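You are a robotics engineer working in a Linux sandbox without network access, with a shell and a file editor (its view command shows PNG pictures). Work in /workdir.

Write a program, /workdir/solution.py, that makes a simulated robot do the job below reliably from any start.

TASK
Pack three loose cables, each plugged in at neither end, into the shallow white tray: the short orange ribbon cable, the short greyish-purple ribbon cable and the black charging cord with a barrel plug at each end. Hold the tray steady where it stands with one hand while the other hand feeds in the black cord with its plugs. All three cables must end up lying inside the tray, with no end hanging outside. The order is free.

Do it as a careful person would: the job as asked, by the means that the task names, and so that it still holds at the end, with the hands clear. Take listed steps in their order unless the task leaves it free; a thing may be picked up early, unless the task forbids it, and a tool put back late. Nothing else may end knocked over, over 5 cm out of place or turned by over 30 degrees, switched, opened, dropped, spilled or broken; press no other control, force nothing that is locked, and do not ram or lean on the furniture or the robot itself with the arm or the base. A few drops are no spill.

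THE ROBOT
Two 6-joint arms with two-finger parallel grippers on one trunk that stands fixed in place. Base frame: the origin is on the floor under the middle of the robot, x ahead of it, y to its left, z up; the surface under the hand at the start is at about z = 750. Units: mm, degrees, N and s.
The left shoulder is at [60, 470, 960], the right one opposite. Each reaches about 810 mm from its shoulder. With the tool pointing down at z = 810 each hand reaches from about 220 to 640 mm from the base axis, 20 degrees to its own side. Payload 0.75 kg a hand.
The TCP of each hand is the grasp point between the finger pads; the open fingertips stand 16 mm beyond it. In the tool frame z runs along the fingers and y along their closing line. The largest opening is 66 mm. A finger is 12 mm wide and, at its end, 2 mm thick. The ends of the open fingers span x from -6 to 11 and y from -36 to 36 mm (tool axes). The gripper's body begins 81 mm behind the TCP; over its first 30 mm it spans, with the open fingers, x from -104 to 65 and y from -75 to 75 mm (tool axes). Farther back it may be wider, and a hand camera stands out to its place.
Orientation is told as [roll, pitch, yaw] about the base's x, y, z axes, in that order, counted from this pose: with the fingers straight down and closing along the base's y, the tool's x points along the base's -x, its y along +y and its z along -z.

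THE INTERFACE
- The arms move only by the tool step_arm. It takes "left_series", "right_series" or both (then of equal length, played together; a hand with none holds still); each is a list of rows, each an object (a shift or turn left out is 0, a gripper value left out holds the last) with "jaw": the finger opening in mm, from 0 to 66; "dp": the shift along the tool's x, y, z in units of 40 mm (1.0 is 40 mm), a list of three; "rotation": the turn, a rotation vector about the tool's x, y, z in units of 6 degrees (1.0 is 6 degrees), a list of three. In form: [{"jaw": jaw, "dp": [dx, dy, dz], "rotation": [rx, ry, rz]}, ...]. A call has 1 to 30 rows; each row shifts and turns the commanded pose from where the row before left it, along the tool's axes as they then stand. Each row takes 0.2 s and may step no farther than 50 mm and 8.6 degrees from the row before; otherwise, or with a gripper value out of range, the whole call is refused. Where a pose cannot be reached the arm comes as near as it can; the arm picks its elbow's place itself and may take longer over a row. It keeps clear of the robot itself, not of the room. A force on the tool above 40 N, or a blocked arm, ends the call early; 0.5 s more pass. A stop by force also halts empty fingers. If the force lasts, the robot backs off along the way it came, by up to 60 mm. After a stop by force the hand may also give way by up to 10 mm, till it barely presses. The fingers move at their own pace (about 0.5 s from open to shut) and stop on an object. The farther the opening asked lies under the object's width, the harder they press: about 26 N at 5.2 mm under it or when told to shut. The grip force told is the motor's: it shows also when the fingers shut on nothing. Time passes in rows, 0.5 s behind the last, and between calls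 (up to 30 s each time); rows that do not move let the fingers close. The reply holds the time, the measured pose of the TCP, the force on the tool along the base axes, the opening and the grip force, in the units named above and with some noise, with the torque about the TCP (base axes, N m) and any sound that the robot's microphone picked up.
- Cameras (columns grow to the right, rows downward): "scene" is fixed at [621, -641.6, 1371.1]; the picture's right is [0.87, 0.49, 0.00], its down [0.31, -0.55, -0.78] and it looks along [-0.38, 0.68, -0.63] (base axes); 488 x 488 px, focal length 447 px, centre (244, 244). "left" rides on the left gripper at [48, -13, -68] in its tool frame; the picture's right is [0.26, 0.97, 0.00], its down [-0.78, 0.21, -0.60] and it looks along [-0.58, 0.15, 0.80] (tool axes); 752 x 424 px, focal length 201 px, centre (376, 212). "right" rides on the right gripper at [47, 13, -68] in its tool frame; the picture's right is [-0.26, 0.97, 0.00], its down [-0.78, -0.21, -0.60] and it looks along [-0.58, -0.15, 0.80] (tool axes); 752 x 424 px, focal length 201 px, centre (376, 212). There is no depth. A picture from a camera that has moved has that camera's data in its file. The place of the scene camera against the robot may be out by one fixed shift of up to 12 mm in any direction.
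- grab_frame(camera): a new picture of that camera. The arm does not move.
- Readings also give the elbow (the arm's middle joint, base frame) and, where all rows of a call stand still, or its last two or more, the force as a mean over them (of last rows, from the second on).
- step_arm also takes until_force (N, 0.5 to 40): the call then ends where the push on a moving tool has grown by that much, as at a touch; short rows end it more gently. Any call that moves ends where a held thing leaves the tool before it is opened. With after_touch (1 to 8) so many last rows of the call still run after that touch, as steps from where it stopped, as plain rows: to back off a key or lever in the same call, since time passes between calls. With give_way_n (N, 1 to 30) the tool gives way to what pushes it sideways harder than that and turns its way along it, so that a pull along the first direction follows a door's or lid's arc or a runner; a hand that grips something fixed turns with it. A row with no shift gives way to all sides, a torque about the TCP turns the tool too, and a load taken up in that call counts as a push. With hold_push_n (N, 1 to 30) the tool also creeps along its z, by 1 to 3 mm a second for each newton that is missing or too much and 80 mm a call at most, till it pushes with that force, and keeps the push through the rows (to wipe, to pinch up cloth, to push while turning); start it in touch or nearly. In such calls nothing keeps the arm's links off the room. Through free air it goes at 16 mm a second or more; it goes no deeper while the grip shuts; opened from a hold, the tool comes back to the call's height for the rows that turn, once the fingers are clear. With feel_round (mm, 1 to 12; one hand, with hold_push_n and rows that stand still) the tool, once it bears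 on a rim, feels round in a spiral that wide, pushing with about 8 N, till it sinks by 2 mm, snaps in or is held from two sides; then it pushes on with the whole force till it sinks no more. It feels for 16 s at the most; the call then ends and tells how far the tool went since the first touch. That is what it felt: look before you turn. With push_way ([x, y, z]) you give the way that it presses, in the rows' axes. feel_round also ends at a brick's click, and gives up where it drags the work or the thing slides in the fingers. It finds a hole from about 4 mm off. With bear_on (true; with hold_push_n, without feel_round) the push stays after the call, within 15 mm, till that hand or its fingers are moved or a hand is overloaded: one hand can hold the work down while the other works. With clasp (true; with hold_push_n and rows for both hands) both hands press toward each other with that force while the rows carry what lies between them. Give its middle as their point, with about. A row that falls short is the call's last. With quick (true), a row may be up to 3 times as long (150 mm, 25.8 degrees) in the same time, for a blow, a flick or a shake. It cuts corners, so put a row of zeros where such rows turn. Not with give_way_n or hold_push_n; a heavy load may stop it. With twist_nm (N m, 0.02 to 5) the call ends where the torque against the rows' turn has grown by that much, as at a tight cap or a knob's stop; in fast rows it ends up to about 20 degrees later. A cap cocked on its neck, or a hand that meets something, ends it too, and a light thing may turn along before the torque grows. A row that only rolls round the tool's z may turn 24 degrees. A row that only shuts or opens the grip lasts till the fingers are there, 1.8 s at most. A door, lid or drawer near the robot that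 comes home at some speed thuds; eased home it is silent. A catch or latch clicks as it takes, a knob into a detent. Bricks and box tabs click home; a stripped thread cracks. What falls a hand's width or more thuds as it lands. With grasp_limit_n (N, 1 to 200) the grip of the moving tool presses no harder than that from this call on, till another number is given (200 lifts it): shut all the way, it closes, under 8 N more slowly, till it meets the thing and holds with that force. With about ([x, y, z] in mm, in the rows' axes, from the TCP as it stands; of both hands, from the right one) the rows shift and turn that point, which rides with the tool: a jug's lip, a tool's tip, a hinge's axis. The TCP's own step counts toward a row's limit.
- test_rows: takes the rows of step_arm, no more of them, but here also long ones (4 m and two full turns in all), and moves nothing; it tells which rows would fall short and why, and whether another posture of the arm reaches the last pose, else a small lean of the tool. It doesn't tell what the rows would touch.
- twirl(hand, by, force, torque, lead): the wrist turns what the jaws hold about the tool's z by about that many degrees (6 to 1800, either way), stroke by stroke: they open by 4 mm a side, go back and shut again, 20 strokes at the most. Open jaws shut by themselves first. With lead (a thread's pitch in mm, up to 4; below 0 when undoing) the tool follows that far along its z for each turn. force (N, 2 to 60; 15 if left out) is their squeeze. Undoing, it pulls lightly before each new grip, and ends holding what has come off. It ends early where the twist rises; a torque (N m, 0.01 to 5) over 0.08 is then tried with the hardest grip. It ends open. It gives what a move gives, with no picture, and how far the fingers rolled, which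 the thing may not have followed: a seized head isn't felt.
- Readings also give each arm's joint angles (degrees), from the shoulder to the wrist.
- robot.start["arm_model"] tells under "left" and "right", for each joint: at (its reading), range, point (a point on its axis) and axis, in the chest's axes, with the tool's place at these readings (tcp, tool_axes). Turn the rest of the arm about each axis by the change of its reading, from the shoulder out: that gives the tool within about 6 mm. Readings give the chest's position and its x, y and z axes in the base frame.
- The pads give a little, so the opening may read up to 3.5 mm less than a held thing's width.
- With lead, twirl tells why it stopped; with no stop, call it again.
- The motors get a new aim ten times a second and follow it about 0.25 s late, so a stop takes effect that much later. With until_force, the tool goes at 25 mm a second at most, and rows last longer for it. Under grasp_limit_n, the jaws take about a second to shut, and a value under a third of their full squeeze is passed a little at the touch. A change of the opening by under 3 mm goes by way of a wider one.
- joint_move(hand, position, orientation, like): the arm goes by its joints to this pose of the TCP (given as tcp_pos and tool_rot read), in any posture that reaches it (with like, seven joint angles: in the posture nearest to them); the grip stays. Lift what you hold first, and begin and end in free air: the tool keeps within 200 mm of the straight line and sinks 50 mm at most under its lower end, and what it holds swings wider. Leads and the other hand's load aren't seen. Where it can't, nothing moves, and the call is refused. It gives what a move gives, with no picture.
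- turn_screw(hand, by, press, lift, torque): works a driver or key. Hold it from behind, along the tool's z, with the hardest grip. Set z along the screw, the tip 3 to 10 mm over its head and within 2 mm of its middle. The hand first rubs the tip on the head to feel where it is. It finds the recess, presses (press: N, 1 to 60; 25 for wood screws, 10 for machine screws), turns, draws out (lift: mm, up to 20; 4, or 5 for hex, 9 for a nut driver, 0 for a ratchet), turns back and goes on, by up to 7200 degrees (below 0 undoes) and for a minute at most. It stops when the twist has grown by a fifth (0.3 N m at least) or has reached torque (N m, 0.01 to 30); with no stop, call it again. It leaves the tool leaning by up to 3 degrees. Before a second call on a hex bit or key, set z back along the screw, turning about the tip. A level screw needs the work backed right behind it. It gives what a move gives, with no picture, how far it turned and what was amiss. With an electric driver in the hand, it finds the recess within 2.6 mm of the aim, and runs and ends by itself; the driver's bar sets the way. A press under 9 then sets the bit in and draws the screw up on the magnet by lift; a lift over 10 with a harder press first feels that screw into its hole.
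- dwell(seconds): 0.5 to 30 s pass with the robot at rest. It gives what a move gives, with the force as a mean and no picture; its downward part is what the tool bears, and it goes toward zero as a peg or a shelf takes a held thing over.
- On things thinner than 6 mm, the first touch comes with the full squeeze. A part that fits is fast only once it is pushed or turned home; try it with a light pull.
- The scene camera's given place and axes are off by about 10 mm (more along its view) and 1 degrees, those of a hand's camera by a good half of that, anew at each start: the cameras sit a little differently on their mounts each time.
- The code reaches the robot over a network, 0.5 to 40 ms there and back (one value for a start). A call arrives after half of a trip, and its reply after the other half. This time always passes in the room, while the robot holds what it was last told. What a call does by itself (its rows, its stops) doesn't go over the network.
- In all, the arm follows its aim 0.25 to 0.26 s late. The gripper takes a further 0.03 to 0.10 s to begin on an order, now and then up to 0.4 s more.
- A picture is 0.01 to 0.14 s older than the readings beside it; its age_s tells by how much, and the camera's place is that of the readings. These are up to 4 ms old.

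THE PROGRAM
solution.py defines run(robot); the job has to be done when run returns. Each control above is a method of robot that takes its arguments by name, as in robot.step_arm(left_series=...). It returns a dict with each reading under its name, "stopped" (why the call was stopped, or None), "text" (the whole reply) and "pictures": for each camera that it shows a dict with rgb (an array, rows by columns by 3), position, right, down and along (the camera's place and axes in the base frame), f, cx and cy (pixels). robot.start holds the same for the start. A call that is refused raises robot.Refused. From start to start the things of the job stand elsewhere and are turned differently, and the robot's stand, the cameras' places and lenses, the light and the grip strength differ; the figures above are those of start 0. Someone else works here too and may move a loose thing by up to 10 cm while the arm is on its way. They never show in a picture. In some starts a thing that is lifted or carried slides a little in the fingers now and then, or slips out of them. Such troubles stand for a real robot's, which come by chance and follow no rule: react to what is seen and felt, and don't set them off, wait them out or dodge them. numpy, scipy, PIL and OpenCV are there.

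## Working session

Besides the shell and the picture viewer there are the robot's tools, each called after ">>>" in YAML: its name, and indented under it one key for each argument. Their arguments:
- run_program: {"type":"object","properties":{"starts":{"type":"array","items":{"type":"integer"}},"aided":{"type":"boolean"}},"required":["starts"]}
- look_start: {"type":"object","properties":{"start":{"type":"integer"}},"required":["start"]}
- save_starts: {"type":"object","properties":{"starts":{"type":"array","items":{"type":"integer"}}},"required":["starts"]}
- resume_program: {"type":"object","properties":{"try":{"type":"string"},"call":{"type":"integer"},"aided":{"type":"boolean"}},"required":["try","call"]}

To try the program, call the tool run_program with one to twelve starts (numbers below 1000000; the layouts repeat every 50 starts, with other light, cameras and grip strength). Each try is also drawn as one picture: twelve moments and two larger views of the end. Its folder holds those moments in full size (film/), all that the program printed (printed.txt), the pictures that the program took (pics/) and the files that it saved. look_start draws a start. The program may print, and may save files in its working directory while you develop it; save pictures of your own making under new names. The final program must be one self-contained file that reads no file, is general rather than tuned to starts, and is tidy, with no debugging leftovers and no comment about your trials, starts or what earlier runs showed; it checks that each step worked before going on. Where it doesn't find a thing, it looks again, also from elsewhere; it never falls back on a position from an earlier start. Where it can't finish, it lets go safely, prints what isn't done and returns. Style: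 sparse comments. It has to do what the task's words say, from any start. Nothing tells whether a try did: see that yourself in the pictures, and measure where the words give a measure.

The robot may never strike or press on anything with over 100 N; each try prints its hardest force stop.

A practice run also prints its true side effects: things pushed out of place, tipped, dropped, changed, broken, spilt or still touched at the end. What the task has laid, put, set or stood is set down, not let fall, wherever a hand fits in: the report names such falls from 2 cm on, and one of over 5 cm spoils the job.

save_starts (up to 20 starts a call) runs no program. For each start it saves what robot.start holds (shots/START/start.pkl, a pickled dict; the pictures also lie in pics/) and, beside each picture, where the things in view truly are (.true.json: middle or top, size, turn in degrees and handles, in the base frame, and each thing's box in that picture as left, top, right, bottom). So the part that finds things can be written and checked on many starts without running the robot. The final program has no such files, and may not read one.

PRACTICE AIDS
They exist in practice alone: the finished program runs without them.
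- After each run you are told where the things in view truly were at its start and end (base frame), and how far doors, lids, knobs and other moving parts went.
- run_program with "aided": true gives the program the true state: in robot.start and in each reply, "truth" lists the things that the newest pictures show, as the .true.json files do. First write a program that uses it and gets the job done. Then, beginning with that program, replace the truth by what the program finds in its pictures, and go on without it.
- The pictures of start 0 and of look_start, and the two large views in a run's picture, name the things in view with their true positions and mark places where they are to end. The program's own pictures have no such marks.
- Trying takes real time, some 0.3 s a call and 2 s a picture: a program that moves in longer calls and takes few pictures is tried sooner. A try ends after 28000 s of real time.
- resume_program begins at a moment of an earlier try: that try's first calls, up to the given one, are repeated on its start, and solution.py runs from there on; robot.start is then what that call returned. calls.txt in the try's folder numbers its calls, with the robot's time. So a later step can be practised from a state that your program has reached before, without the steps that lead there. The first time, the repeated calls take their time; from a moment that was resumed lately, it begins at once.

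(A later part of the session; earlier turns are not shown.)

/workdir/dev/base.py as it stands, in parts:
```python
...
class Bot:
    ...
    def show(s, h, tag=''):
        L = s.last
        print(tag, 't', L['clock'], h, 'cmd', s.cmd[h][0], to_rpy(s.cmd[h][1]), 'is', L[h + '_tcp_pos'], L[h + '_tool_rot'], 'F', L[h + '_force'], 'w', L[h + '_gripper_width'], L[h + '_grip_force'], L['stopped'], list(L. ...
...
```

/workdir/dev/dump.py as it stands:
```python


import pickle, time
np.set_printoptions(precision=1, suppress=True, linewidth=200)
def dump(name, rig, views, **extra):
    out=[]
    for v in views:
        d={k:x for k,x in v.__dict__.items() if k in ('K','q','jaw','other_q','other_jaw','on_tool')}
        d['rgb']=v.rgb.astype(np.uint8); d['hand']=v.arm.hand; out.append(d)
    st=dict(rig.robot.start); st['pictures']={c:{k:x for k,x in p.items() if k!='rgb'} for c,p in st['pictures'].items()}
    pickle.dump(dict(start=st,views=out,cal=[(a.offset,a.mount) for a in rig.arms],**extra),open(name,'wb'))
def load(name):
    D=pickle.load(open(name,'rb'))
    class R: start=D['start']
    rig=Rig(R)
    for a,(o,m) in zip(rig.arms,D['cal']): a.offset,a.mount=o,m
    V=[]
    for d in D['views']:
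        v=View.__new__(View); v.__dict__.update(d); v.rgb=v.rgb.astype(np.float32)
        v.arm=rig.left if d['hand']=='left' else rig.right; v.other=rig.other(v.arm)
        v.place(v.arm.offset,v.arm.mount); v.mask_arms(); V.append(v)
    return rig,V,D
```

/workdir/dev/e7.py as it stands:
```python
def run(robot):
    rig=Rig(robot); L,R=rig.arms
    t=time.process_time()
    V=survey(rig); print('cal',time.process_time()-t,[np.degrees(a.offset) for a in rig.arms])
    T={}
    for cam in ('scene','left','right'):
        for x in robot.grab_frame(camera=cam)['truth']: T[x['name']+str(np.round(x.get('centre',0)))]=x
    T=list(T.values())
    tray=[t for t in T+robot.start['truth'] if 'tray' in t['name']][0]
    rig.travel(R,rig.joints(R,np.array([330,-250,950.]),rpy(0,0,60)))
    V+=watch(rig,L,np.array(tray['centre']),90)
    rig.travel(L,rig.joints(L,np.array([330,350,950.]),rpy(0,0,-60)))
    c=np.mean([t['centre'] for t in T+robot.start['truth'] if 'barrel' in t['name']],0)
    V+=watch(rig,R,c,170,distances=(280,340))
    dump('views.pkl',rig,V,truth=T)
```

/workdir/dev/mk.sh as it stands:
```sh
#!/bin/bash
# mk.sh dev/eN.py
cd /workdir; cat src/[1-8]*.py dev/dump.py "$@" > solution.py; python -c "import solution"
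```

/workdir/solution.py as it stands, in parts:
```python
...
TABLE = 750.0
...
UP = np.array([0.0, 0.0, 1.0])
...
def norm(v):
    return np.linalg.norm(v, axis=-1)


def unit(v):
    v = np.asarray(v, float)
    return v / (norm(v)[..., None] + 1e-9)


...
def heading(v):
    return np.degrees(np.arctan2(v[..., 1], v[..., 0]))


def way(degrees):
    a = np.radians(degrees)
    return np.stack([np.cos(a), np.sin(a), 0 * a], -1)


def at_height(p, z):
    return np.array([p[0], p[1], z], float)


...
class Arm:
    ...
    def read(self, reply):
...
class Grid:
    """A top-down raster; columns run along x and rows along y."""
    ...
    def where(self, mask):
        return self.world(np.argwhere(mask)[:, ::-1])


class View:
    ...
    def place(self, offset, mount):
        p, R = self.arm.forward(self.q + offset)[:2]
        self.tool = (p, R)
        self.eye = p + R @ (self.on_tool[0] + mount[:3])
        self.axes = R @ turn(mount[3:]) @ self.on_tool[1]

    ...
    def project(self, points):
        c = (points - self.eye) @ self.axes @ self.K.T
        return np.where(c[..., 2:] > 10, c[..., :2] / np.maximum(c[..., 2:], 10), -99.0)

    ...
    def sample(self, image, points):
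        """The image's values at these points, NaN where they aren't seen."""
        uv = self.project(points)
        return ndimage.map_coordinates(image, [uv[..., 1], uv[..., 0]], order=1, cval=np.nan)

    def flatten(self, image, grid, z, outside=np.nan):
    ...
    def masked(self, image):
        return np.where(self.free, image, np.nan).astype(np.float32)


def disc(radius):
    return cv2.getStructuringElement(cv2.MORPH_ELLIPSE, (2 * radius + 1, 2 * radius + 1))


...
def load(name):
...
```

View /workdir/v/s.png

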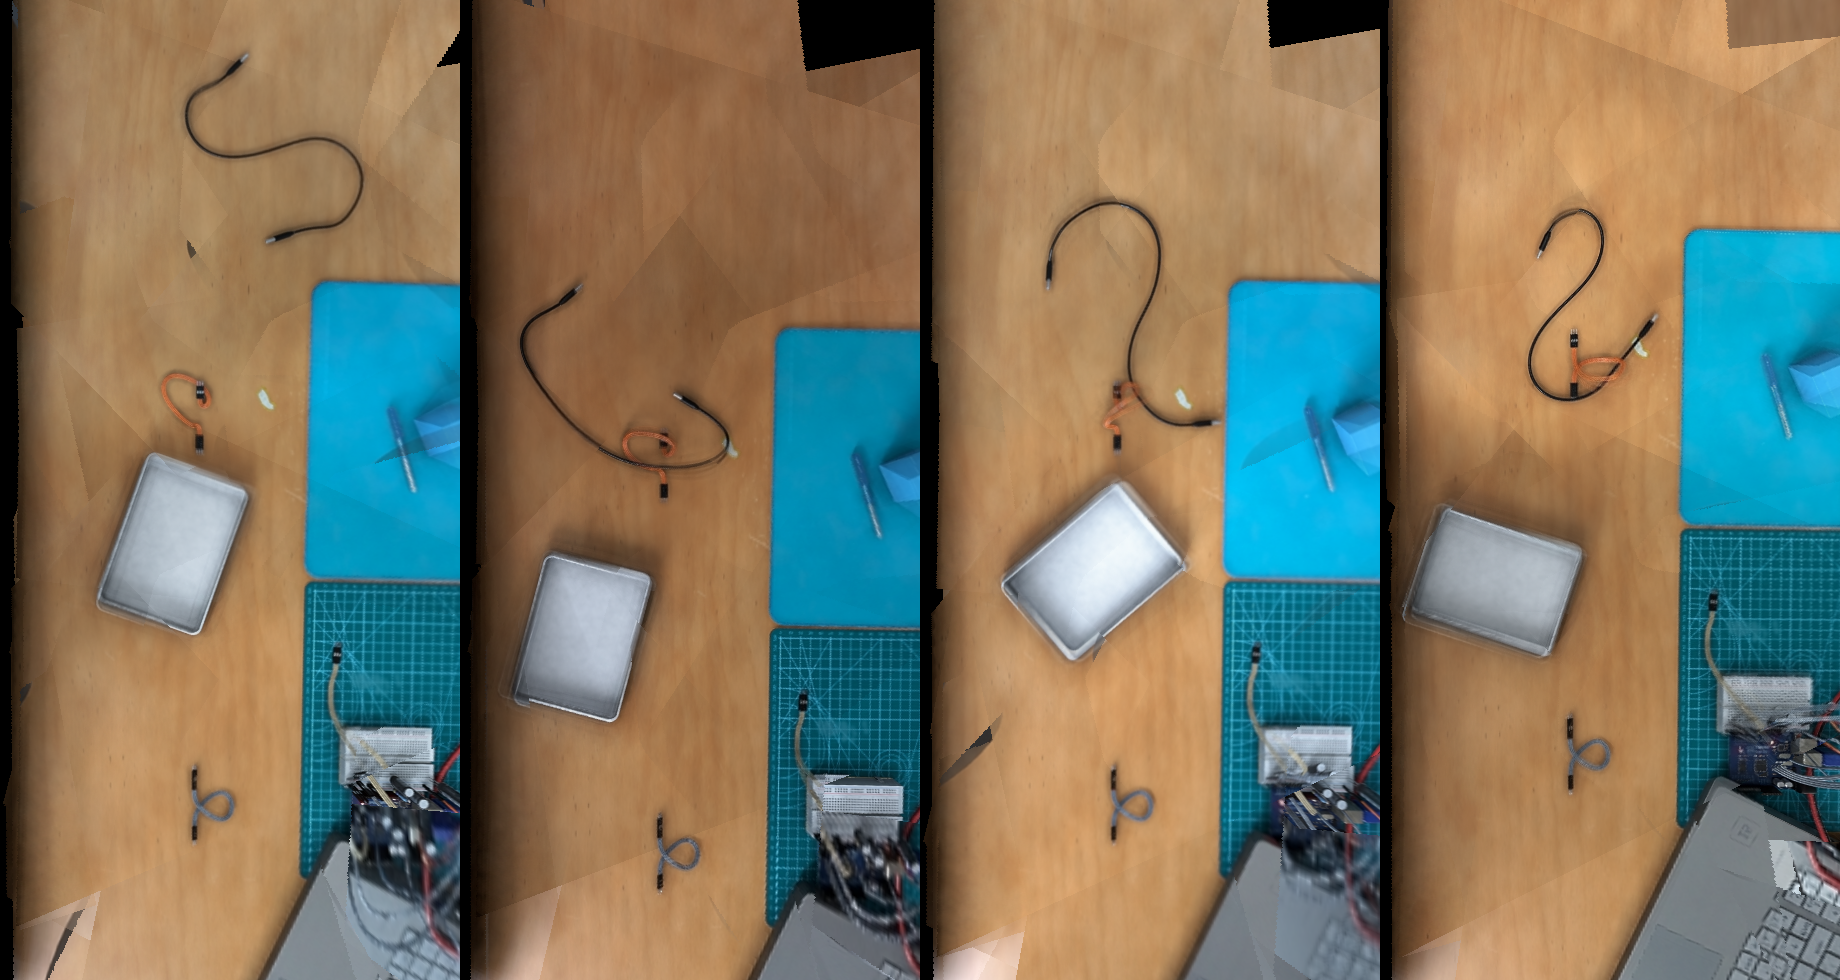

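View /workdir/v/s2.png

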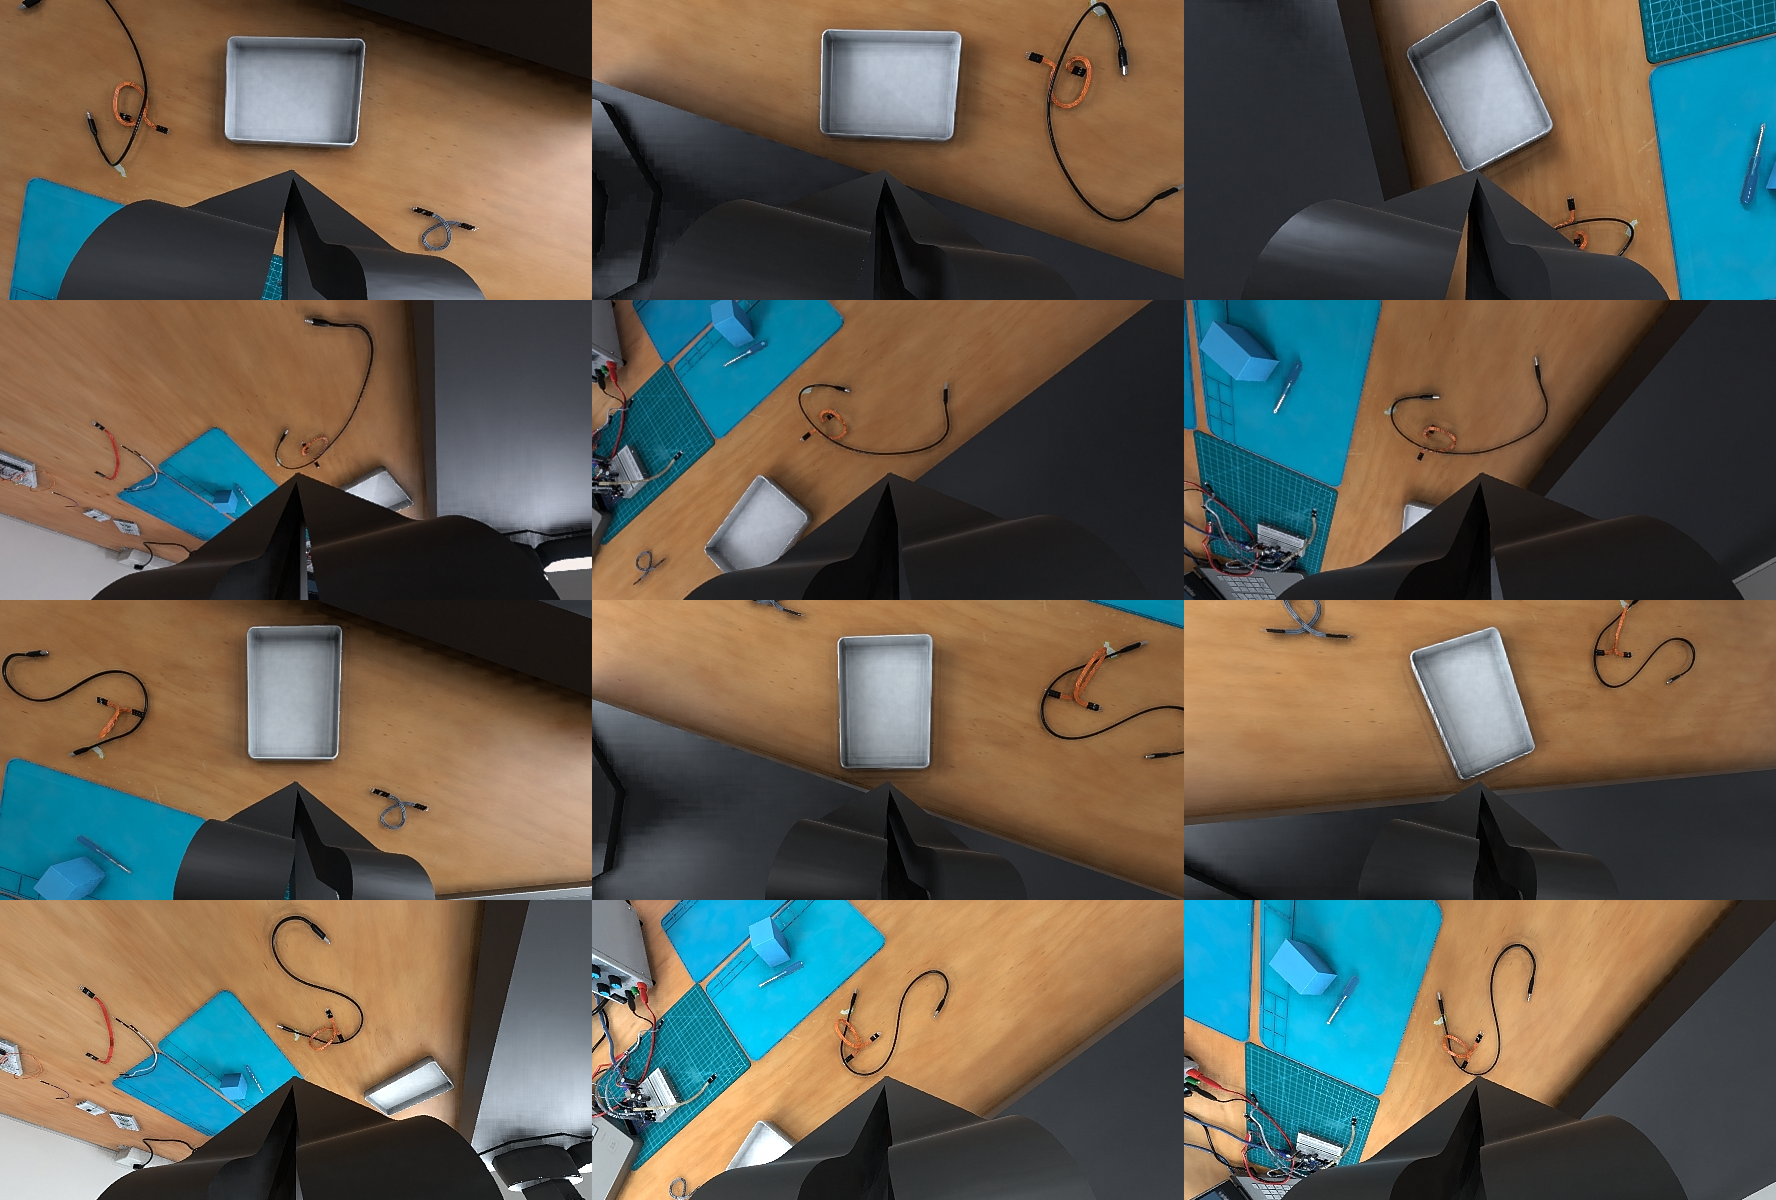

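```bash
cd /workdir; cat > src/50_find.py <<'E'


class Tray:
    HALF = np.array([75.0, 55.0])
    WALL = 2.5
    ROUND = 8.0
    RIM = TABLE + 20

    def __init__(self, x, y, yaw):
        self.centre, self.yaw = np.array([x, y, TABLE]), yaw
        self.axes = way(yaw + np.array([0, 90]))

    def local(self, points):
        return (np.asarray(points)[..., :2] - self.centre[:2]) @ self.axes[:, :2].T

    def world(self, local, z=TABLE):
        return self.centre + np.asarray(local) @ self.axes + (z - TABLE) * UP

    def outside(self, points):
        """Signed distance from the outer outline."""
        d = np.abs(self.local(points)) - (self.HALF - self.ROUND)
        return norm(np.maximum(d, 0)) + np.minimum(d.max(-1), 0) - self.ROUND

    def sides(self, grow, z):
        """Points along the four straight sides, moved out by grow."""
        t = np.linspace(-0.85, 0.85, 24)[:, None]
        return np.vstack([self.world(s * (self.HALF + grow) * n + t * self.HALF * n[::-1], z)
                          for n in np.eye(2) for s in (-1, 1)])


def sharpness(view, points):
    """How well a view resolves the table at these points."""
    rays = view.eye - points
    return np.minimum(1.0, (280 * rays[..., 2] / (rays ** 2).sum(-1)).clip(0) ** 3)


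def fuse(views, images, grid, z, tray=None):
    """Weighted sum of the views' images on a level, and the sum of the weights."""
    points = grid.points(z)
    coarse = cv2.resize(points, None, fx=0.2, fy=0.2, interpolation=cv2.INTER_AREA)
    walls = tray is not None and z < Tray.RIM
    depth = tray.outside(points) if walls else None
    total, weight = np.zeros((2,) + points.shape[:2], np.float32)
    for view, image in zip(views, images):
        flat = view.flatten(image, grid, z)
        seen = np.isfinite(flat)
        if walls:
            at_rim = tray.outside(points + (view.eye - points) * (Tray.RIM - z) / (view.eye[2] - z))
            seen &= np.where(depth < -1, at_rim < -Tray.WALL - 0.5, at_rim > 0.5)
        w = cv2.resize(sharpness(view, coarse).astype(np.float32), grid.size) * seen
        total += w * np.nan_to_num(flat)
        weight += w
    return total, weight


def greyness(view):
    top = view.rgb.max(2)
    colour = (top - view.rgb.min(2)) / (top + 1)
    return np.clip((0.33 - colour) / 0.14, 0, 1) * np.clip((top - 35) / 30, 0, 1)


def find_tray(views, low=(170, -350), high=(640, 520)):
    """A grey rectangle of the tray's size amid colour, then its rim's exact place."""
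    grid = Grid(low, high, 3.0)
    total, weight = fuse(views, [v.masked(greyness(v)) for v in views], grid, TABLE + 10)
    grey = (total - 0.5 * weight) / (weight + 0.03)
    patch = Grid((-120, -120), (123, 123), 3.0).points(0)
    best = (0.6, None)
    for yaw in range(0, 180, 4):
        depth = Tray(0, 0, yaw).outside(patch)
        edge, ring = (depth < -3) & (depth > -30), (depth > 5) & (depth < 22)
        kernel = (0.7 * edge / edge.sum() + 0.3 * (depth < 0) / (depth < 0).sum() - ring / ring.sum())
        fit = cv2.filter2D(grey, -1, kernel.astype(np.float32), borderType=cv2.BORDER_CONSTANT)
        _, top, _, cell = cv2.minMaxLoc(fit)
        if top > best[0]:
            best = (top, Tray(*grid.world(cell), yaw))
    return None if best[1] is None else fit_rim(views, best[1])


def fit_rim(views, tray):
    """Moves the tray's outline onto the bright line of its rim; None if that doesn't show."""
    views = sorted(views, key=lambda v: -sharpness(v, tray.centre))[:8]
    images = [v.masked(cv2.GaussianBlur(np.log(v.rgb.min(2) + 12), (0, 0), 0.6)) for v in views]
    for reach in (7, 4, 3):
        shifts = np.arange(-reach - 3, reach + 3.01, 0.25)
        points = np.array([tray.sides(s - Tray.WALL / 2, Tray.RIM) for s in shifts])
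        weights = np.array([sharpness(v, points[0]) for v in views])[:, None]
        profiles = np.array([v.sample(image, points) for v, image in zip(views, images)])
        ridge = 2 * profiles[:, 12:-12] - profiles[:, :-24] - profiles[:, 24:]
        weights = weights * np.isfinite(ridge).all(1, keepdims=True)
        ridge = (np.nan_to_num(ridge).clip(-1, 1) * weights).sum(0) / (weights.sum(0) + 0.1)
        ridge = ridge.reshape(len(ridge), 16, 6).mean(2)
        moves, strength = shifts[12:-12][ridge.argmax(0)], ridge.max(0).clip(0, 0.4)
        middles = [tray.sides(g - Tray.WALL / 2, Tray.RIM).reshape(16, 6, 3).mean(1) for g in (0, 1)]
        rim = middles[0] + moves[:, None] * (middles[1] - middles[0])
        start = np.r_[tray.centre[:2], tray.yaw]
        fit = least_squares(lambda x: np.r_[(Tray(*x).outside(rim) + Tray.WALL / 2) * strength / 0.4,
                                            0.02 * (x - start)], start, loss='cauchy', f_scale=0.7)
        tray = Tray(*fit.x)
    on_rim = (np.abs(tray.outside(rim) + Tray.WALL / 2) < 1.5) & (strength > 0.12)
    return tray if on_rim.sum() >= 8 else None
E
dev/mk.sh dev/e7.py; cat > dev/t_tray.py <<'E'
exec(open("solution.py").read())
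for n in (0,1,5,7,15,16,19,28):
    rig,V,D=load(f'runs/009_start{n}/views.pkl')
    T=[t for t in D['truth']+D['start']['truth'] if 'tray' in t['name']][0]
    for sub in (V[:16],V[16:19],V[16:17]):
        t=time.time(); tr=find_tray(sub)
        print(n, None if tr is None else (tr.centre[:2]-T['centre'][:2], round((tr.yaw-T['yaw']+90)%180-90,1)), round(time.time()-t,1),end=' | ')
    print()
E
python dev/t_tray.py
```

```text
0 (array([ 0.2, -0.4]), np.float64(-0.6)) 1.5 | 0 (array([ 0. , -0.3]), np.float64(-0.4)) 0.6 | 0 (array([ 0.9, -0.7]), np.float64(-0.5)) 0.4 | 
1 (array([ 5.3, -2.1]), np.float64(0.1)) 1.5 | 1 (array([ 4.7, -1.7]), np.float64(-0.0)) 0.7 | 1 (array([ 4.3, -2.2]), np.float64(-0.2)) 0.5 | 
5 (array([-1.7,  0.1]), np.float64(-0.5)) 1.5 | 5 (array([-1.3,  0.3]), np.float64(-0.6)) 0.7 | 5 (array([-1.2,  0.9]), np.float64(-0.7)) 0.5 | 
7 (array([-5.1, -1.1]), np.float64(-1.0)) 1.6 | 7 (array([-3.9, -0.9]), np.float64(-0.6)) 0.7 | 7 (array([-6.8, -1.4]), np.float64(-0.9)) 0.5 | 
15 (array([5.8, 4.1]), np.float64(-0.1)) 1.4 | 15 (array([6., 4.]), np.float64(-0.2)) 0.6 | 15 (array([6.5, 3.3]), np.float64(-0.2)) 0.5 | 
16 (array([2.6, 4.3]), np.float64(1.1)) 1.4 | 16 (array([2.9, 4.9]), np.float64(1.1)) 0.6 | 16 (array([0.9, 4.5]), np.float64(0.8)) 0.5 | 
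19 (array([-5.3,  1.3]), np.float64(-0.1)) 1.5 | 19 (array([-5.2,  1.1]), np.float64(-0.0)) 0.7 | 19 (array([-5.6,  1.4]), np.float64(-0.1)) 0.5 | 
28 (array([ 1. , -4.5]), np.float64(-0.1)) 1.6 | 28 (array([ 1.3, -4.8]), np.float64(-0.1)) 0.6 | 28 (array([ 0.7, -5.7]), np.float64(-0.3)) 0.5 | 
```

```bash
cd /workdir; cat > dev/t_tray.py <<'E'
exec(open("solution.py").read())
for n in (0,1,5,7,15,16,19,28):
    rig,V,D=load(f'runs/009_start{n}/views.pkl')
    T=[t for t in D['truth']+D['start']['truth'] if 'tray' in t['name']][0]
    for sub in (V[0:16:2],V[1:16:2]+V[19:]):
        t=time.time(); tr=find_tray(sub)
        print(n, None if tr is None else (tr.centre[:2]-T['centre'][:2], round(float(tr.yaw-T['yaw']+90)%180-90,1)),end=' | ')
    print(D['start']['chest position'], rig.left.mount[:3], rig.right.mount[:3])
    for a in rig.arms:
        v=[v for v in V if v.arm is a][0]
        uv=v.project(v.tool[0]+v.tool[1]@np.array([[0,0,0],[8,0,0],[-3,0,0]]).T[:,1])
        dark=np.median([v.rgb.max(2) for v in V if v.arm is a],0)<np.median([v.rgb.max(2) for v in V if v.arm is a][0][100:150,330:420])*0.6
        sub=dark[150:200,340:420]; r=np.flatnonzero(sub.any(1))[0]; print('    tip',uv,340+np.flatnonzero(sub[r]).mean(),150+r)
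E
python dev/t_tray.py
```

```text
0 (array([ 0.3, -0. ]), -0.5) | 0 None | [0.2, -0.2, 960.1] [-0.4 -3.6  3.3] [-6.2  3.7  3.5]
    tip [387.7 177.1] 387.5 178
    tip [359.3 166.8] 360.0 165
1 (array([ 5.3, -2.1]), 0.1) | 1 None | [-0.0, -0.0, 960.1] [-1.3  4.5  0.7] [-1.9 -3.3  3.8]
    tip [372.  170.6] 359.0 163
    tip [376.4 173.3] 378.0 172
5 (array([-1.7,  0.1]), -0.5) | 5 None | [0.1, 0.0, 960.1] [-3.9 -0.8 -1.1] [ 4.2 -2.4 -7.8]
    tip [385.1 167.3] 363.5 159
    tip [380. 173.] 380.0 171
7 (array([-4.7, -1. ]), -1.2) | 7 None | [0.1, 0.1, 960.0] [ 12.4  -1.9 -13. ] [-1.1 -1.5  1.8]
    tip [374.6 182.7] 410.0 172
    tip [373.7 175.4] 374.5 176
15 (array([6. , 4.3]), -0.3) | 15 (array([5.3, 2.6]), -0.0) | [0.1, -0.0, 960.2] [ 0.7 -1.7  5.2] [ 4.6  2.  -5.7]
    tip [382.9 183.2] 409.5 150
    tip [368.5 178.4] 369.5 178
16 (array([2.6, 4.3]), 1.1) | 16 None | [-0.0, 0.1, 960.0] [-3.7 -1.9  2.5] [ 3.3 -3.1  1.4]
    tip [386.3 167.6] 355.5 156
    tip [378.4 179.7] 380.0 180
19 (array([-5.3,  1.3]), -0.1) | 19 None | [0.1, -0.1, 959.9] [-0.1 -0.6  3.4] [-8.9 -3.4  8. ]
    tip [381.6 179.6] 380.5 177
    tip [372.8 160.9] 373.0 158
28 (array([ 1. , -4.5]), -0.1) | 28 None | [-0.1, 0.1, 959.8] [ 6.6 -3.9 -4.4] [ 1.6 -5.9 -4.2]
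    tip [384.3 182. ] 382.5 183
    tip [386.9 168.9] 386.5 169
```

```bash
cd /workdir; cat > src/55_trace.py <<'E'


def darkness(view):
    """Thin black things."""
    top = cv2.GaussianBlur(view.rgb.max(2), (0, 0), 0.8)
    around = cv2.morphologyEx(top, cv2.MORPH_CLOSE, disc(8))
    return np.clip((1 - (top + 4) / (around + 4) - 0.25) / 0.55, 0, 1)


def stands_out(value, radius=9):
    value = cv2.GaussianBlur(value, (0, 0), 1.0)
    return value - cv2.medianBlur(np.clip(128 + 80 * value, 0, 255).astype(np.uint8), 4 * radius + 1) / 80 + 1.6


def orangeness(view):
    r, g, b = np.moveaxis(np.log(view.rgb + 12), -1, 0)
    red = cv2.GaussianBlur(r - g, (0, 0), 1.0)
    warm = np.clip((cv2.GaussianBlur(r - b, (0, 0), 1.0) - 0.35) / 0.3, 0, 1)
    return np.clip((red - cv2.morphologyEx(red, cv2.MORPH_OPEN, disc(9)) - 0.06) / 0.2, 0, 1) * warm


def purpleness(view):
    r, g, b = np.moveaxis(np.log(view.rgb + 12), -1, 0)
    blue = cv2.GaussianBlur(b - r, (0, 0), 1.0)
    lit = np.clip((0.75 - darkness(view)) / 0.4, 0, 1)
    return np.clip((blue - cv2.morphologyEx(blue, cv2.MORPH_OPEN, disc(7)) - 0.08) / 0.45, 0, 1) * lit


class Field:
    """How well all views agree on a kind of thing, at each place above the table."""

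    def __init__(self, views, kind, low, high, step=1.5, top=45.0, tray=None):
        self.grid, self.rise = Grid(low, high, step), 2 * step
        images = [v.masked(np.sqrt(kind(v))) for v in views]
        self.levels = np.arange(TABLE + 1.5, TABLE + top, self.rise)
        total, self.weight = np.moveaxis([fuse(views, images, self.grid, z, tray) for z in self.levels], 1, 0)
        self.value = ((total + 0.02) / (self.weight + 0.05)) ** 2

    def at(self, points, volume=None):
        cells = self.grid.cells(points)
        levels = (points[..., 2] - self.levels[0]) / self.rise
        return ndimage.map_coordinates(self.value if volume is None else volume,
                                       [levels, cells[..., 1], cells[..., 0]], order=1)


STRIDE = 4.0


def extend(field, path, longest, bend, level):
    """The best smooth continuation of a path along the field's ridge, by beam search."""
    swerves = np.array([(a, b) for a in np.linspace(-bend, bend, 7) for b in (-bend / 2, 0, bend / 2)])
    prices = 0.25 * ((swerves / bend) ** 2).sum(1)
    paths, scores = path[None], np.zeros(1)
    best = (0.0, path)
    while paths.shape[1] * STRIDE < longest and scores[0] > best[0] - 2.5:
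        last = unit(paths[:, -1] - paths[:, -2])
        pitch = np.radians(np.clip(0.9 * np.degrees(np.arcsin(last[:, 2:])) + swerves[:, 1], -65, 65))[..., None]
        steps = way(heading(last)[:, None] + swerves[:, 0]) * np.cos(pitch) + UP * np.sin(pitch)
        ends = paths[:, -1:] + STRIDE * steps
        ends[..., 2] = ends[..., 2].clip(TABLE + 2, field.levels[-1])
        found = field.at(ends) - level
        totals = scores[:, None] + found - prices - 0.1 * steps[..., 2] ** 2
        rows, columns = np.unravel_index(np.argsort(-totals, None)[:700], totals.shape)
        ends, totals, found = ends[rows, columns], totals[rows, columns], found[rows, columns]
        if paths.shape[1] > 4:
            nearest = norm((paths[rows, :-3] - ends[:, None]) * [1, 1, 0.4]).min(1)
            totals = totals - (np.maximum(found, 0) + 0.1) * np.clip((5.0 - nearest) / 1.5, 0, 1)
        order = np.argsort(-totals)
        keys = np.c_[np.round(ends / [1.5, 1.5, 2.5]), np.round(heading(ends - paths[rows, -1]) / 20)][order]
        keep = order[np.sort(np.unique(keys, axis=0, return_index=True)[1])][:120]
        paths, scores = np.concatenate([paths[rows[keep]], ends[keep, None]], 1), totals[keep]
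        if scores[0] > best[0]:
            best = (scores[0], paths[0])
    return best


def traces(field, longest, bend, level=0.3, count=4, where=None):
    """Cables in the field as (score, points), the best first."""
    flat, levels = field.value.max(0), field.value.argmax(0)
    seeds = cv2.GaussianBlur(flat * field.weight.min(0).clip(0, 1), (0, 0), 1.0) * (flat > level + 0.1)
    places = field.grid.points(0)
    if where is not None:
        seeds = seeds * where(places)
    found = []
    for _ in range(count):
        row, column = np.unravel_index(seeds.argmax(), seeds.shape)
        if seeds[row, column] <= 0:
            break
        seed = at_height(places[row, column], field.levels[levels[row, column]])
        rays = way(np.arange(0, 180, 10))
        along = rays[field.at(seed + np.arange(-10, 11, 2)[:, None, None] * rays).sum(0).argmax()]
        path = extend(field, np.array([seed - STRIDE * along, seed]), longest, bend, level)[1]
        path = extend(field, path[::-1], longest, bend, level)[1]
        path = extend(field, path[:-9:-1][:max(2, len(path) // 2)][::-1][::-1], longest, bend, level)[1] if False else path
        found.append(((field.at(path) - level).sum(), path))
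        near = cKDTree(path[:, :2]).query(places[..., :2], distance_upper_bound=12)[0]
        seeds = seeds * np.isinf(near)
    return sorted(found, key=lambda f: -f[0])
E
sed -i '/if False else path/d' src/55_trace.py
dev/mk.sh dev/e7.py; cat > dev/t_ev.py <<'E'
exec(open("solution.py").read())
ims=[]
for n in (0,1,5,7):
    rig,V,D=load(f'runs/009_start{n}/views.pkl')
    t=time.time()
    F=[Field(V[:16],k,(180,-420),(620,560),2.0,30) for k in (darkness,orangeness,purpleness)]
    print(time.time()-t)
    im=np.dstack([F[2].value.max(0),F[0].value.max(0),F[1].value.max(0)])
    ims.append(cv2.resize((im*255).clip(0,255).astype(np.uint8),None,fx=2,fy=2))
cv2.imwrite('v/s.png',np.hstack(ims))
E
python dev/t_ev.py
```

```text
4.839398145675659
4.604192018508911
4.079070806503296
4.566486835479736
```

View /workdir/v/s.png

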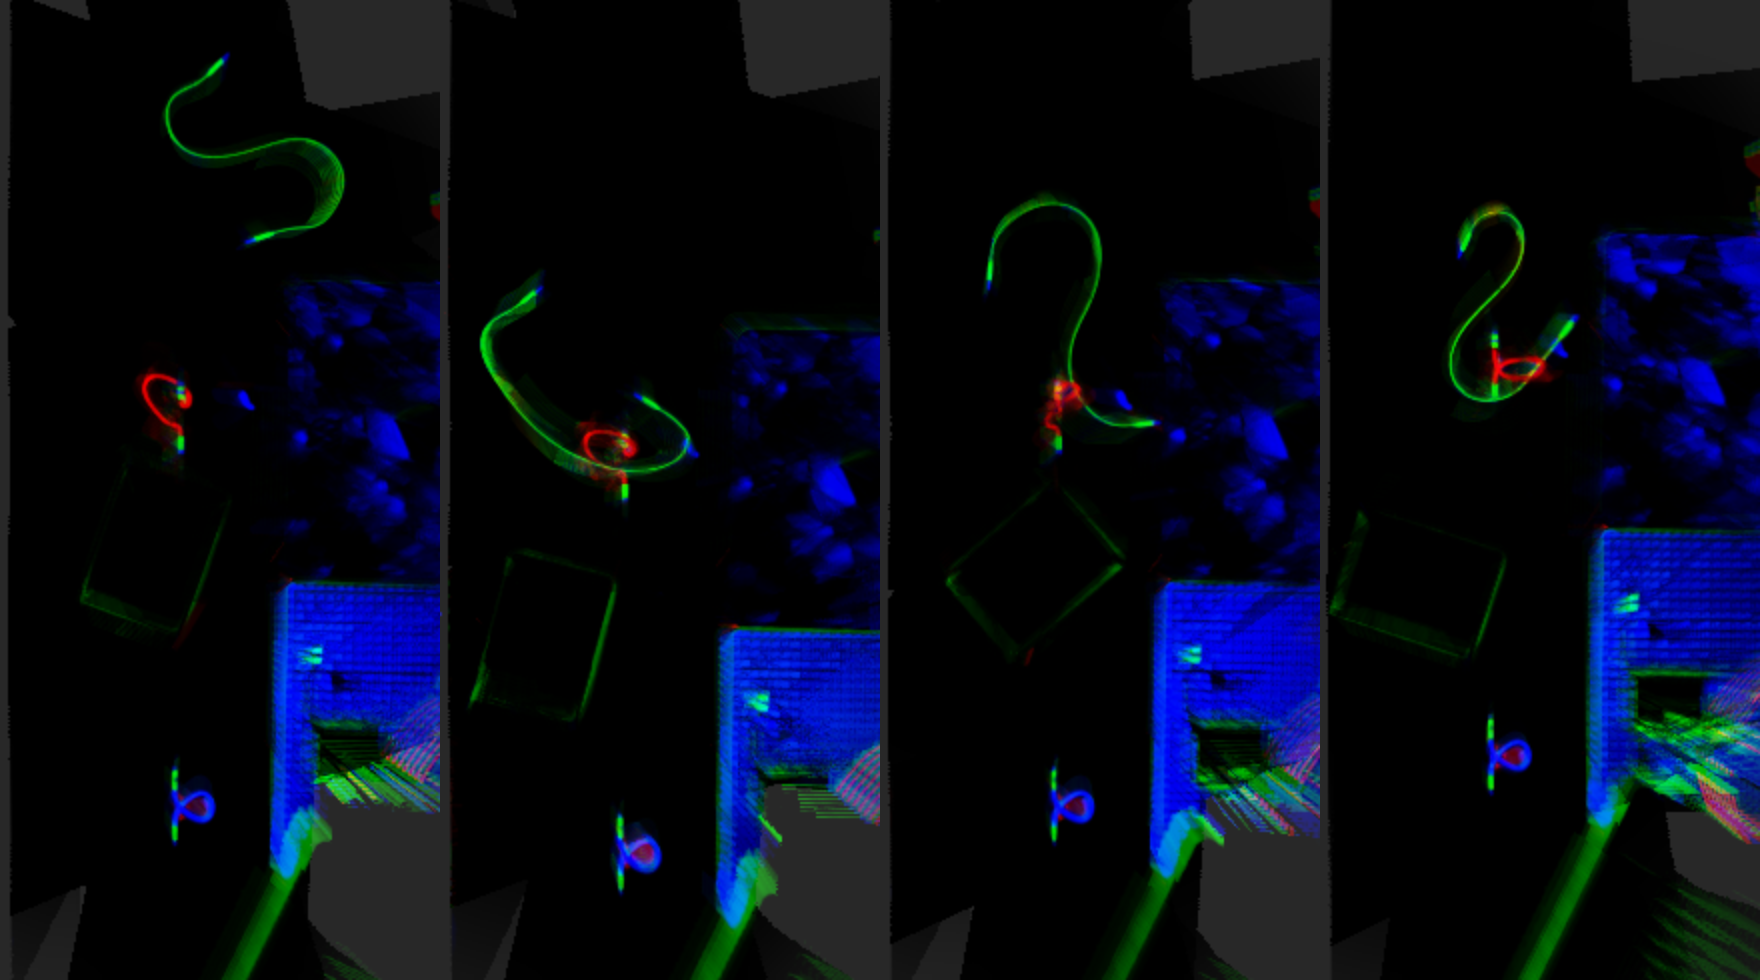

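```bash
cd /workdir; python - <<'E'
s=open('src/55_trace.py').read()
a=s.index('def stands_out'); b=s.index('class Field')
s=s[:a]+'''def orangeness(view):
    """Thin things that are redder than the wood."""
    r, g, b = np.moveaxis(cv2.GaussianBlur(np.log(view.rgb + 12), (0, 0), 1.0), -1, 0)
    red, wood = r - g, (r - b > 0.4) & view.free
    usual = np.median(red[wood]) if wood.any() else 0.3
    around = np.maximum(cv2.morphologyEx(red, cv2.MORPH_OPEN, disc(9)), usual - 0.03)
    lit = np.clip((r - np.log(55)) / 0.4, 0, 1)
    return np.clip((red - around - 0.05) / 0.2, 0, 1) * lit


def purpleness(view):
    """Thin bluish-grey things, darker than their ground but not black."""
    r, g, b = np.moveaxis(cv2.GaussianBlur(np.log(view.rgb + 12), (0, 0), 1.0), -1, 0)
    blue = b - r - cv2.morphologyEx(b - r, cv2.MORPH_OPEN, disc(7))
    dim = cv2.morphologyEx(r, cv2.MORPH_CLOSE, disc(7)) - r
    return (np.clip((blue - 0.08) / 0.45, 0, 1) * np.clip((0.35 - (g - r)) / 0.15, 0, 1)
            * np.clip(dim / 0.25, 0, 1) * np.clip((1.3 - dim) / 0.4, 0, 1))


'''+s[b:]
open('src/55_trace.py','w').write(s)
E
dev/mk.sh dev/e7.py; cat > dev/draw.py <<'E'
def mosaic(V,g,z=753):
    st=0;W=0
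    for v in V:
        f=np.dstack([v.flatten(v.masked(v.rgb[...,k]),g,z) for k in range(3)])
        d=g.points(z)-v.eye; w=((-d[...,2]/norm(d))**6/norm(d)**2*np.isfinite(f[...,0]))**3
        st=st+np.nan_to_num(f)*w[...,None];W=W+w
    return np.ascontiguousarray((st/(W[...,None]+1e-40))[:,:,::-1].astype(np.uint8))
def poly(im,g,P,col,zs=True):
    c=g.cells(P)
    for p,q in zip(c,P): cv2.circle(im,tuple(int(x) for x in p.round()),1,col,-1)
    if zs:
        for p,q in list(zip(c,P))[::12]: cv2.putText(im,'%d'%(q[2]-750),(int(p[0])+5,int(p[1])),0,0.4,(255,255,255),1)
E
cat > dev/t_tr.py <<'E'
exec(open("solution.py").read()); exec(open('dev/draw.py').read())
ims=[]
for n in (0,1,5,7,15,16,19,28):
    rig,V,D=load(f'runs/009_start{n}/views.pkl')
    g=Grid((180,-400),(620,540),1.0); im=mosaic(V,g); tray=find_tray(V[:16])
    for k,L,b,col in ((darkness,480,20,(0,255,0)),(orangeness,170,40,(255,255,0)),(purpleness,170,40,(0,0,255))):
        t=time.time()
        F=Field(V[:16],k,(180,-520),(640,560),2.0,36,tray)
        t1=time.time()
        T=traces(F,L,b,0.22)
        print(n,k.__name__,'%.1f %.1f'%(t1-t,time.time()-t1),[(round(s,1),len(p)*4,p.mean(0).round()) for s,p in T])
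        if T: poly(im,g,T[0][1],col)
    ims.append(im)
cv2.imwrite('v/s.png',np.hstack(ims[:4]));cv2.imwrite('v/s2.png',np.hstack(ims[4:]))
E
python dev/t_tr.py | sed 's/np.float64//g;s/array//g'
```

```text
0 darkness 3.7 1.3 [(np.float32(33.7), 428, ([ 436., -265.,  753.])), (np.float32(3.2), 72, ([354., 384., 754.])), (np.float32(2.1), 16, ([496., 234., 752.])), (np.float32(1.9), 12, ([360.,  22., 752.]))]
0 orangeness 3.3 1.2 [(np.float32(18.2), 164, ([348., -21., 753.])), (np.float32(10.1), 152, ([614., 333., 755.])), (np.float32(10.0), 156, ([602., 331., 761.])), (np.float32(1.6), 28, ([ 330., -505.,  755.]))]
0 purpleness 3.6 0.9 [(np.float32(22.3), 144, ([371., 385., 756.])), (np.float32(1.0), 16, ([360., -30., 756.])), (np.float32(0.7), 12, ([361.,  26., 752.])), (np.float32(0.7), 12, ([ 432., -181.,  756.]))]
1 darkness 3.5 1.6 [(np.float32(37.4), 432, ([316., -13., 755.])), (np.float32(7.8), 160, ([400.,  26., 754.])), (np.float32(2.4), 20, ([500., 282., 756.])), (np.float32(1.8), 16, ([360., 460., 752.]))]
1 orangeness 3.4 0.8 [(np.float32(13.9), 160, ([349.,  31., 755.])), (np.float32(12.1), 172, ([345.,  17., 759.])), (np.float32(10.4), 172, ([344.,  36., 763.])), (np.float32(1.6), 20, ([ 330., -460.,  753.]))]
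1 purpleness 3.5 1.1 [(np.float32(24.9), 156, ([374., 432., 761.])), (np.float32(1.1), 16, ([427.,  24., 752.])), (np.float32(0.2), 12, ([ 276., -130.,  760.])), (np.float32(0.0), 8, ([222., -78., 760.]))]
5 darkness 3.9 1.9 [(np.float32(28.5), 432, ([ 368., -120.,  753.])), (np.float32(21.1), 396, ([ 357., -130.,  753.])), (np.float32(2.1), 20, ([494., 234., 756.])), (np.float32(1.9), 16, ([354., 412., 752.]))]
5 orangeness 3.1 0.6 [(np.float32(14.6), 140, ([360., -17., 765.])), (np.float32(14.4), 164, ([362., -16., 762.])), (np.float32(8.6), 144, ([613., 357., 755.])), (np.float32(1.9), 28, ([ 324., -503.,  755.]))]
5 purpleness 2.9 0.5 [(np.float32(24.3), 148, ([368., 386., 756.])), (np.float32(0.6), 12, ([ 288., -138.,  759.])), (np.float32(0.3), 8, ([454.,   1., 756.])), (np.float32(0.3), 8, ([356.,  30., 752.]))]
7 darkness 2.9 2.7 [(np.float32(42.0), 428, ([ 357., -107.,  753.])), (np.float32(35.5), 328, ([ 344., -123.,  753.])), (np.float32(12.1), 416, ([450., 364., 756.])), (np.float32(2.5), 16, ([350., 362., 752.]))]
7 orangeness 3.2 1.0 [(np.float32(20.8), 160, ([374., -53., 761.])), (np.float32(14.2), 172, ([374., -48., 758.])), (np.float32(0.4), 16, ([ 350., -207.,  760.])), (np.float32(0.1), 12, ([ 379., -168.,  756.]))]
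7 purpleness 3.8 0.7 [(np.float32(24.0), 144, ([364., 335., 757.])), (np.float32(23.6), 144, ([365., 336., 760.])), (np.float32(0.7), 12, ([416., -76., 756.])), (np.float32(0.5), 8, ([ 432., -104.,  756.]))]
15 darkness 3.0 1.1 [(np.float32(48.6), 432, ([306., -62., 753.])), (np.float32(2.5), 64, ([370.,   1., 752.])), (np.float32(2.4), 72, ([358., 388., 754.])), (np.float32(1.9), 20, ([499., 240., 756.]))]
15 orangeness 3.5 0.8 [(np.float32(17.7), 136, ([356.,   2., 754.])), (np.float32(9.9), 156, ([606., 338., 760.])), (np.float32(4.3), 80, ([589., 374., 768.])), (np.float32(1.9), 24, ([ 340., -500.,  757.]))]
15 purpleness 3.0 0.9 [(np.float32(24.4), 152, ([372., 391., 755.])), (np.float32(0.8), 28, ([427., -30., 752.])), (np.float32(0.8), 8, ([427., -38., 752.])), (np.float32(0.6), 12, ([368.,  29., 756.]))]
16 darkness 3.9 1.7 [(np.float32(36.6), 428, ([312., -91., 753.])), (np.float32(5.2), 76, ([379.,   0., 752.])), (np.float32(2.5), 16, ([354., 418., 752.])), (np.float32(2.5), 20, ([498., 242., 756.]))]
16 orangeness 3.6 0.8 [(np.float32(20.6), 168, ([357., -19., 753.])), (np.float32(5.8), 68, ([619., 344., 754.])), (np.float32(2.9), 168, ([603., 366., 772.])), (np.float32(1.5), 20, ([ 338., -501.,  758.]))]
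16 purpleness 3.0 0.7 [(np.float32(25.3), 168, ([368., 390., 756.])), (np.float32(1.1), 12, ([366., -24., 752.])), (np.float32(0.7), 12, ([384., -38., 756.])), (np.float32(0.5), 8, ([ 345., -262.,  752.]))]
19 darkness 3.0 1.8 [(np.float32(42.7), 432, ([324., -46., 753.])), (np.float32(34.8), 352, ([294., -54., 753.])), (np.float32(1.9), 12, ([404.,  74., 756.])), (np.float32(1.5), 20, ([539., 286., 756.]))]
19 orangeness 2.7 0.7 [(np.float32(20.0), 172, ([392.,  33., 756.])), (np.float32(12.8), 172, ([383.,  38., 763.])), (np.float32(9.6), 160, ([389.,  23., 768.])), (np.float32(2.1), 28, ([ 376., -453.,  755.]))]
19 purpleness 3.0 0.6 [(np.float32(22.8), 160, ([411., 437., 759.])), (np.float32(22.6), 172, ([409., 432., 759.])), (np.float32(0.6), 8, ([404.,  82., 752.])), (np.float32(0.4), 12, ([468., -46., 752.]))]
28 darkness 4.0 1.8 [(np.float32(48.9), 428, ([316., -74., 753.])), (np.float32(15.7), 184, ([372., -51., 752.])), (np.float32(2.0), 16, ([360.,  68., 752.])), (np.float32(1.4), 16, ([496., 278., 756.]))]
28 orangeness 3.7 1.1 [(np.float32(21.4), 168, ([347.,  26., 755.])), (np.float32(15.7), 172, ([341.,  31., 761.])), (np.float32(9.8), 172, ([346.,  17., 768.])), (np.float32(2.0), 24, ([ 324., -455.,  759.]))]
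28 purpleness 3.5 0.8 [(np.float32(23.1), 164, ([369., 428., 754.])), (np.float32(1.3), 16, ([ 301., -186.,  768.])), (np.float32(0.8), 12, ([361.,  72., 752.])), (np.float32(0.5), 8, ([ 432., -107.,  752.]))]
```

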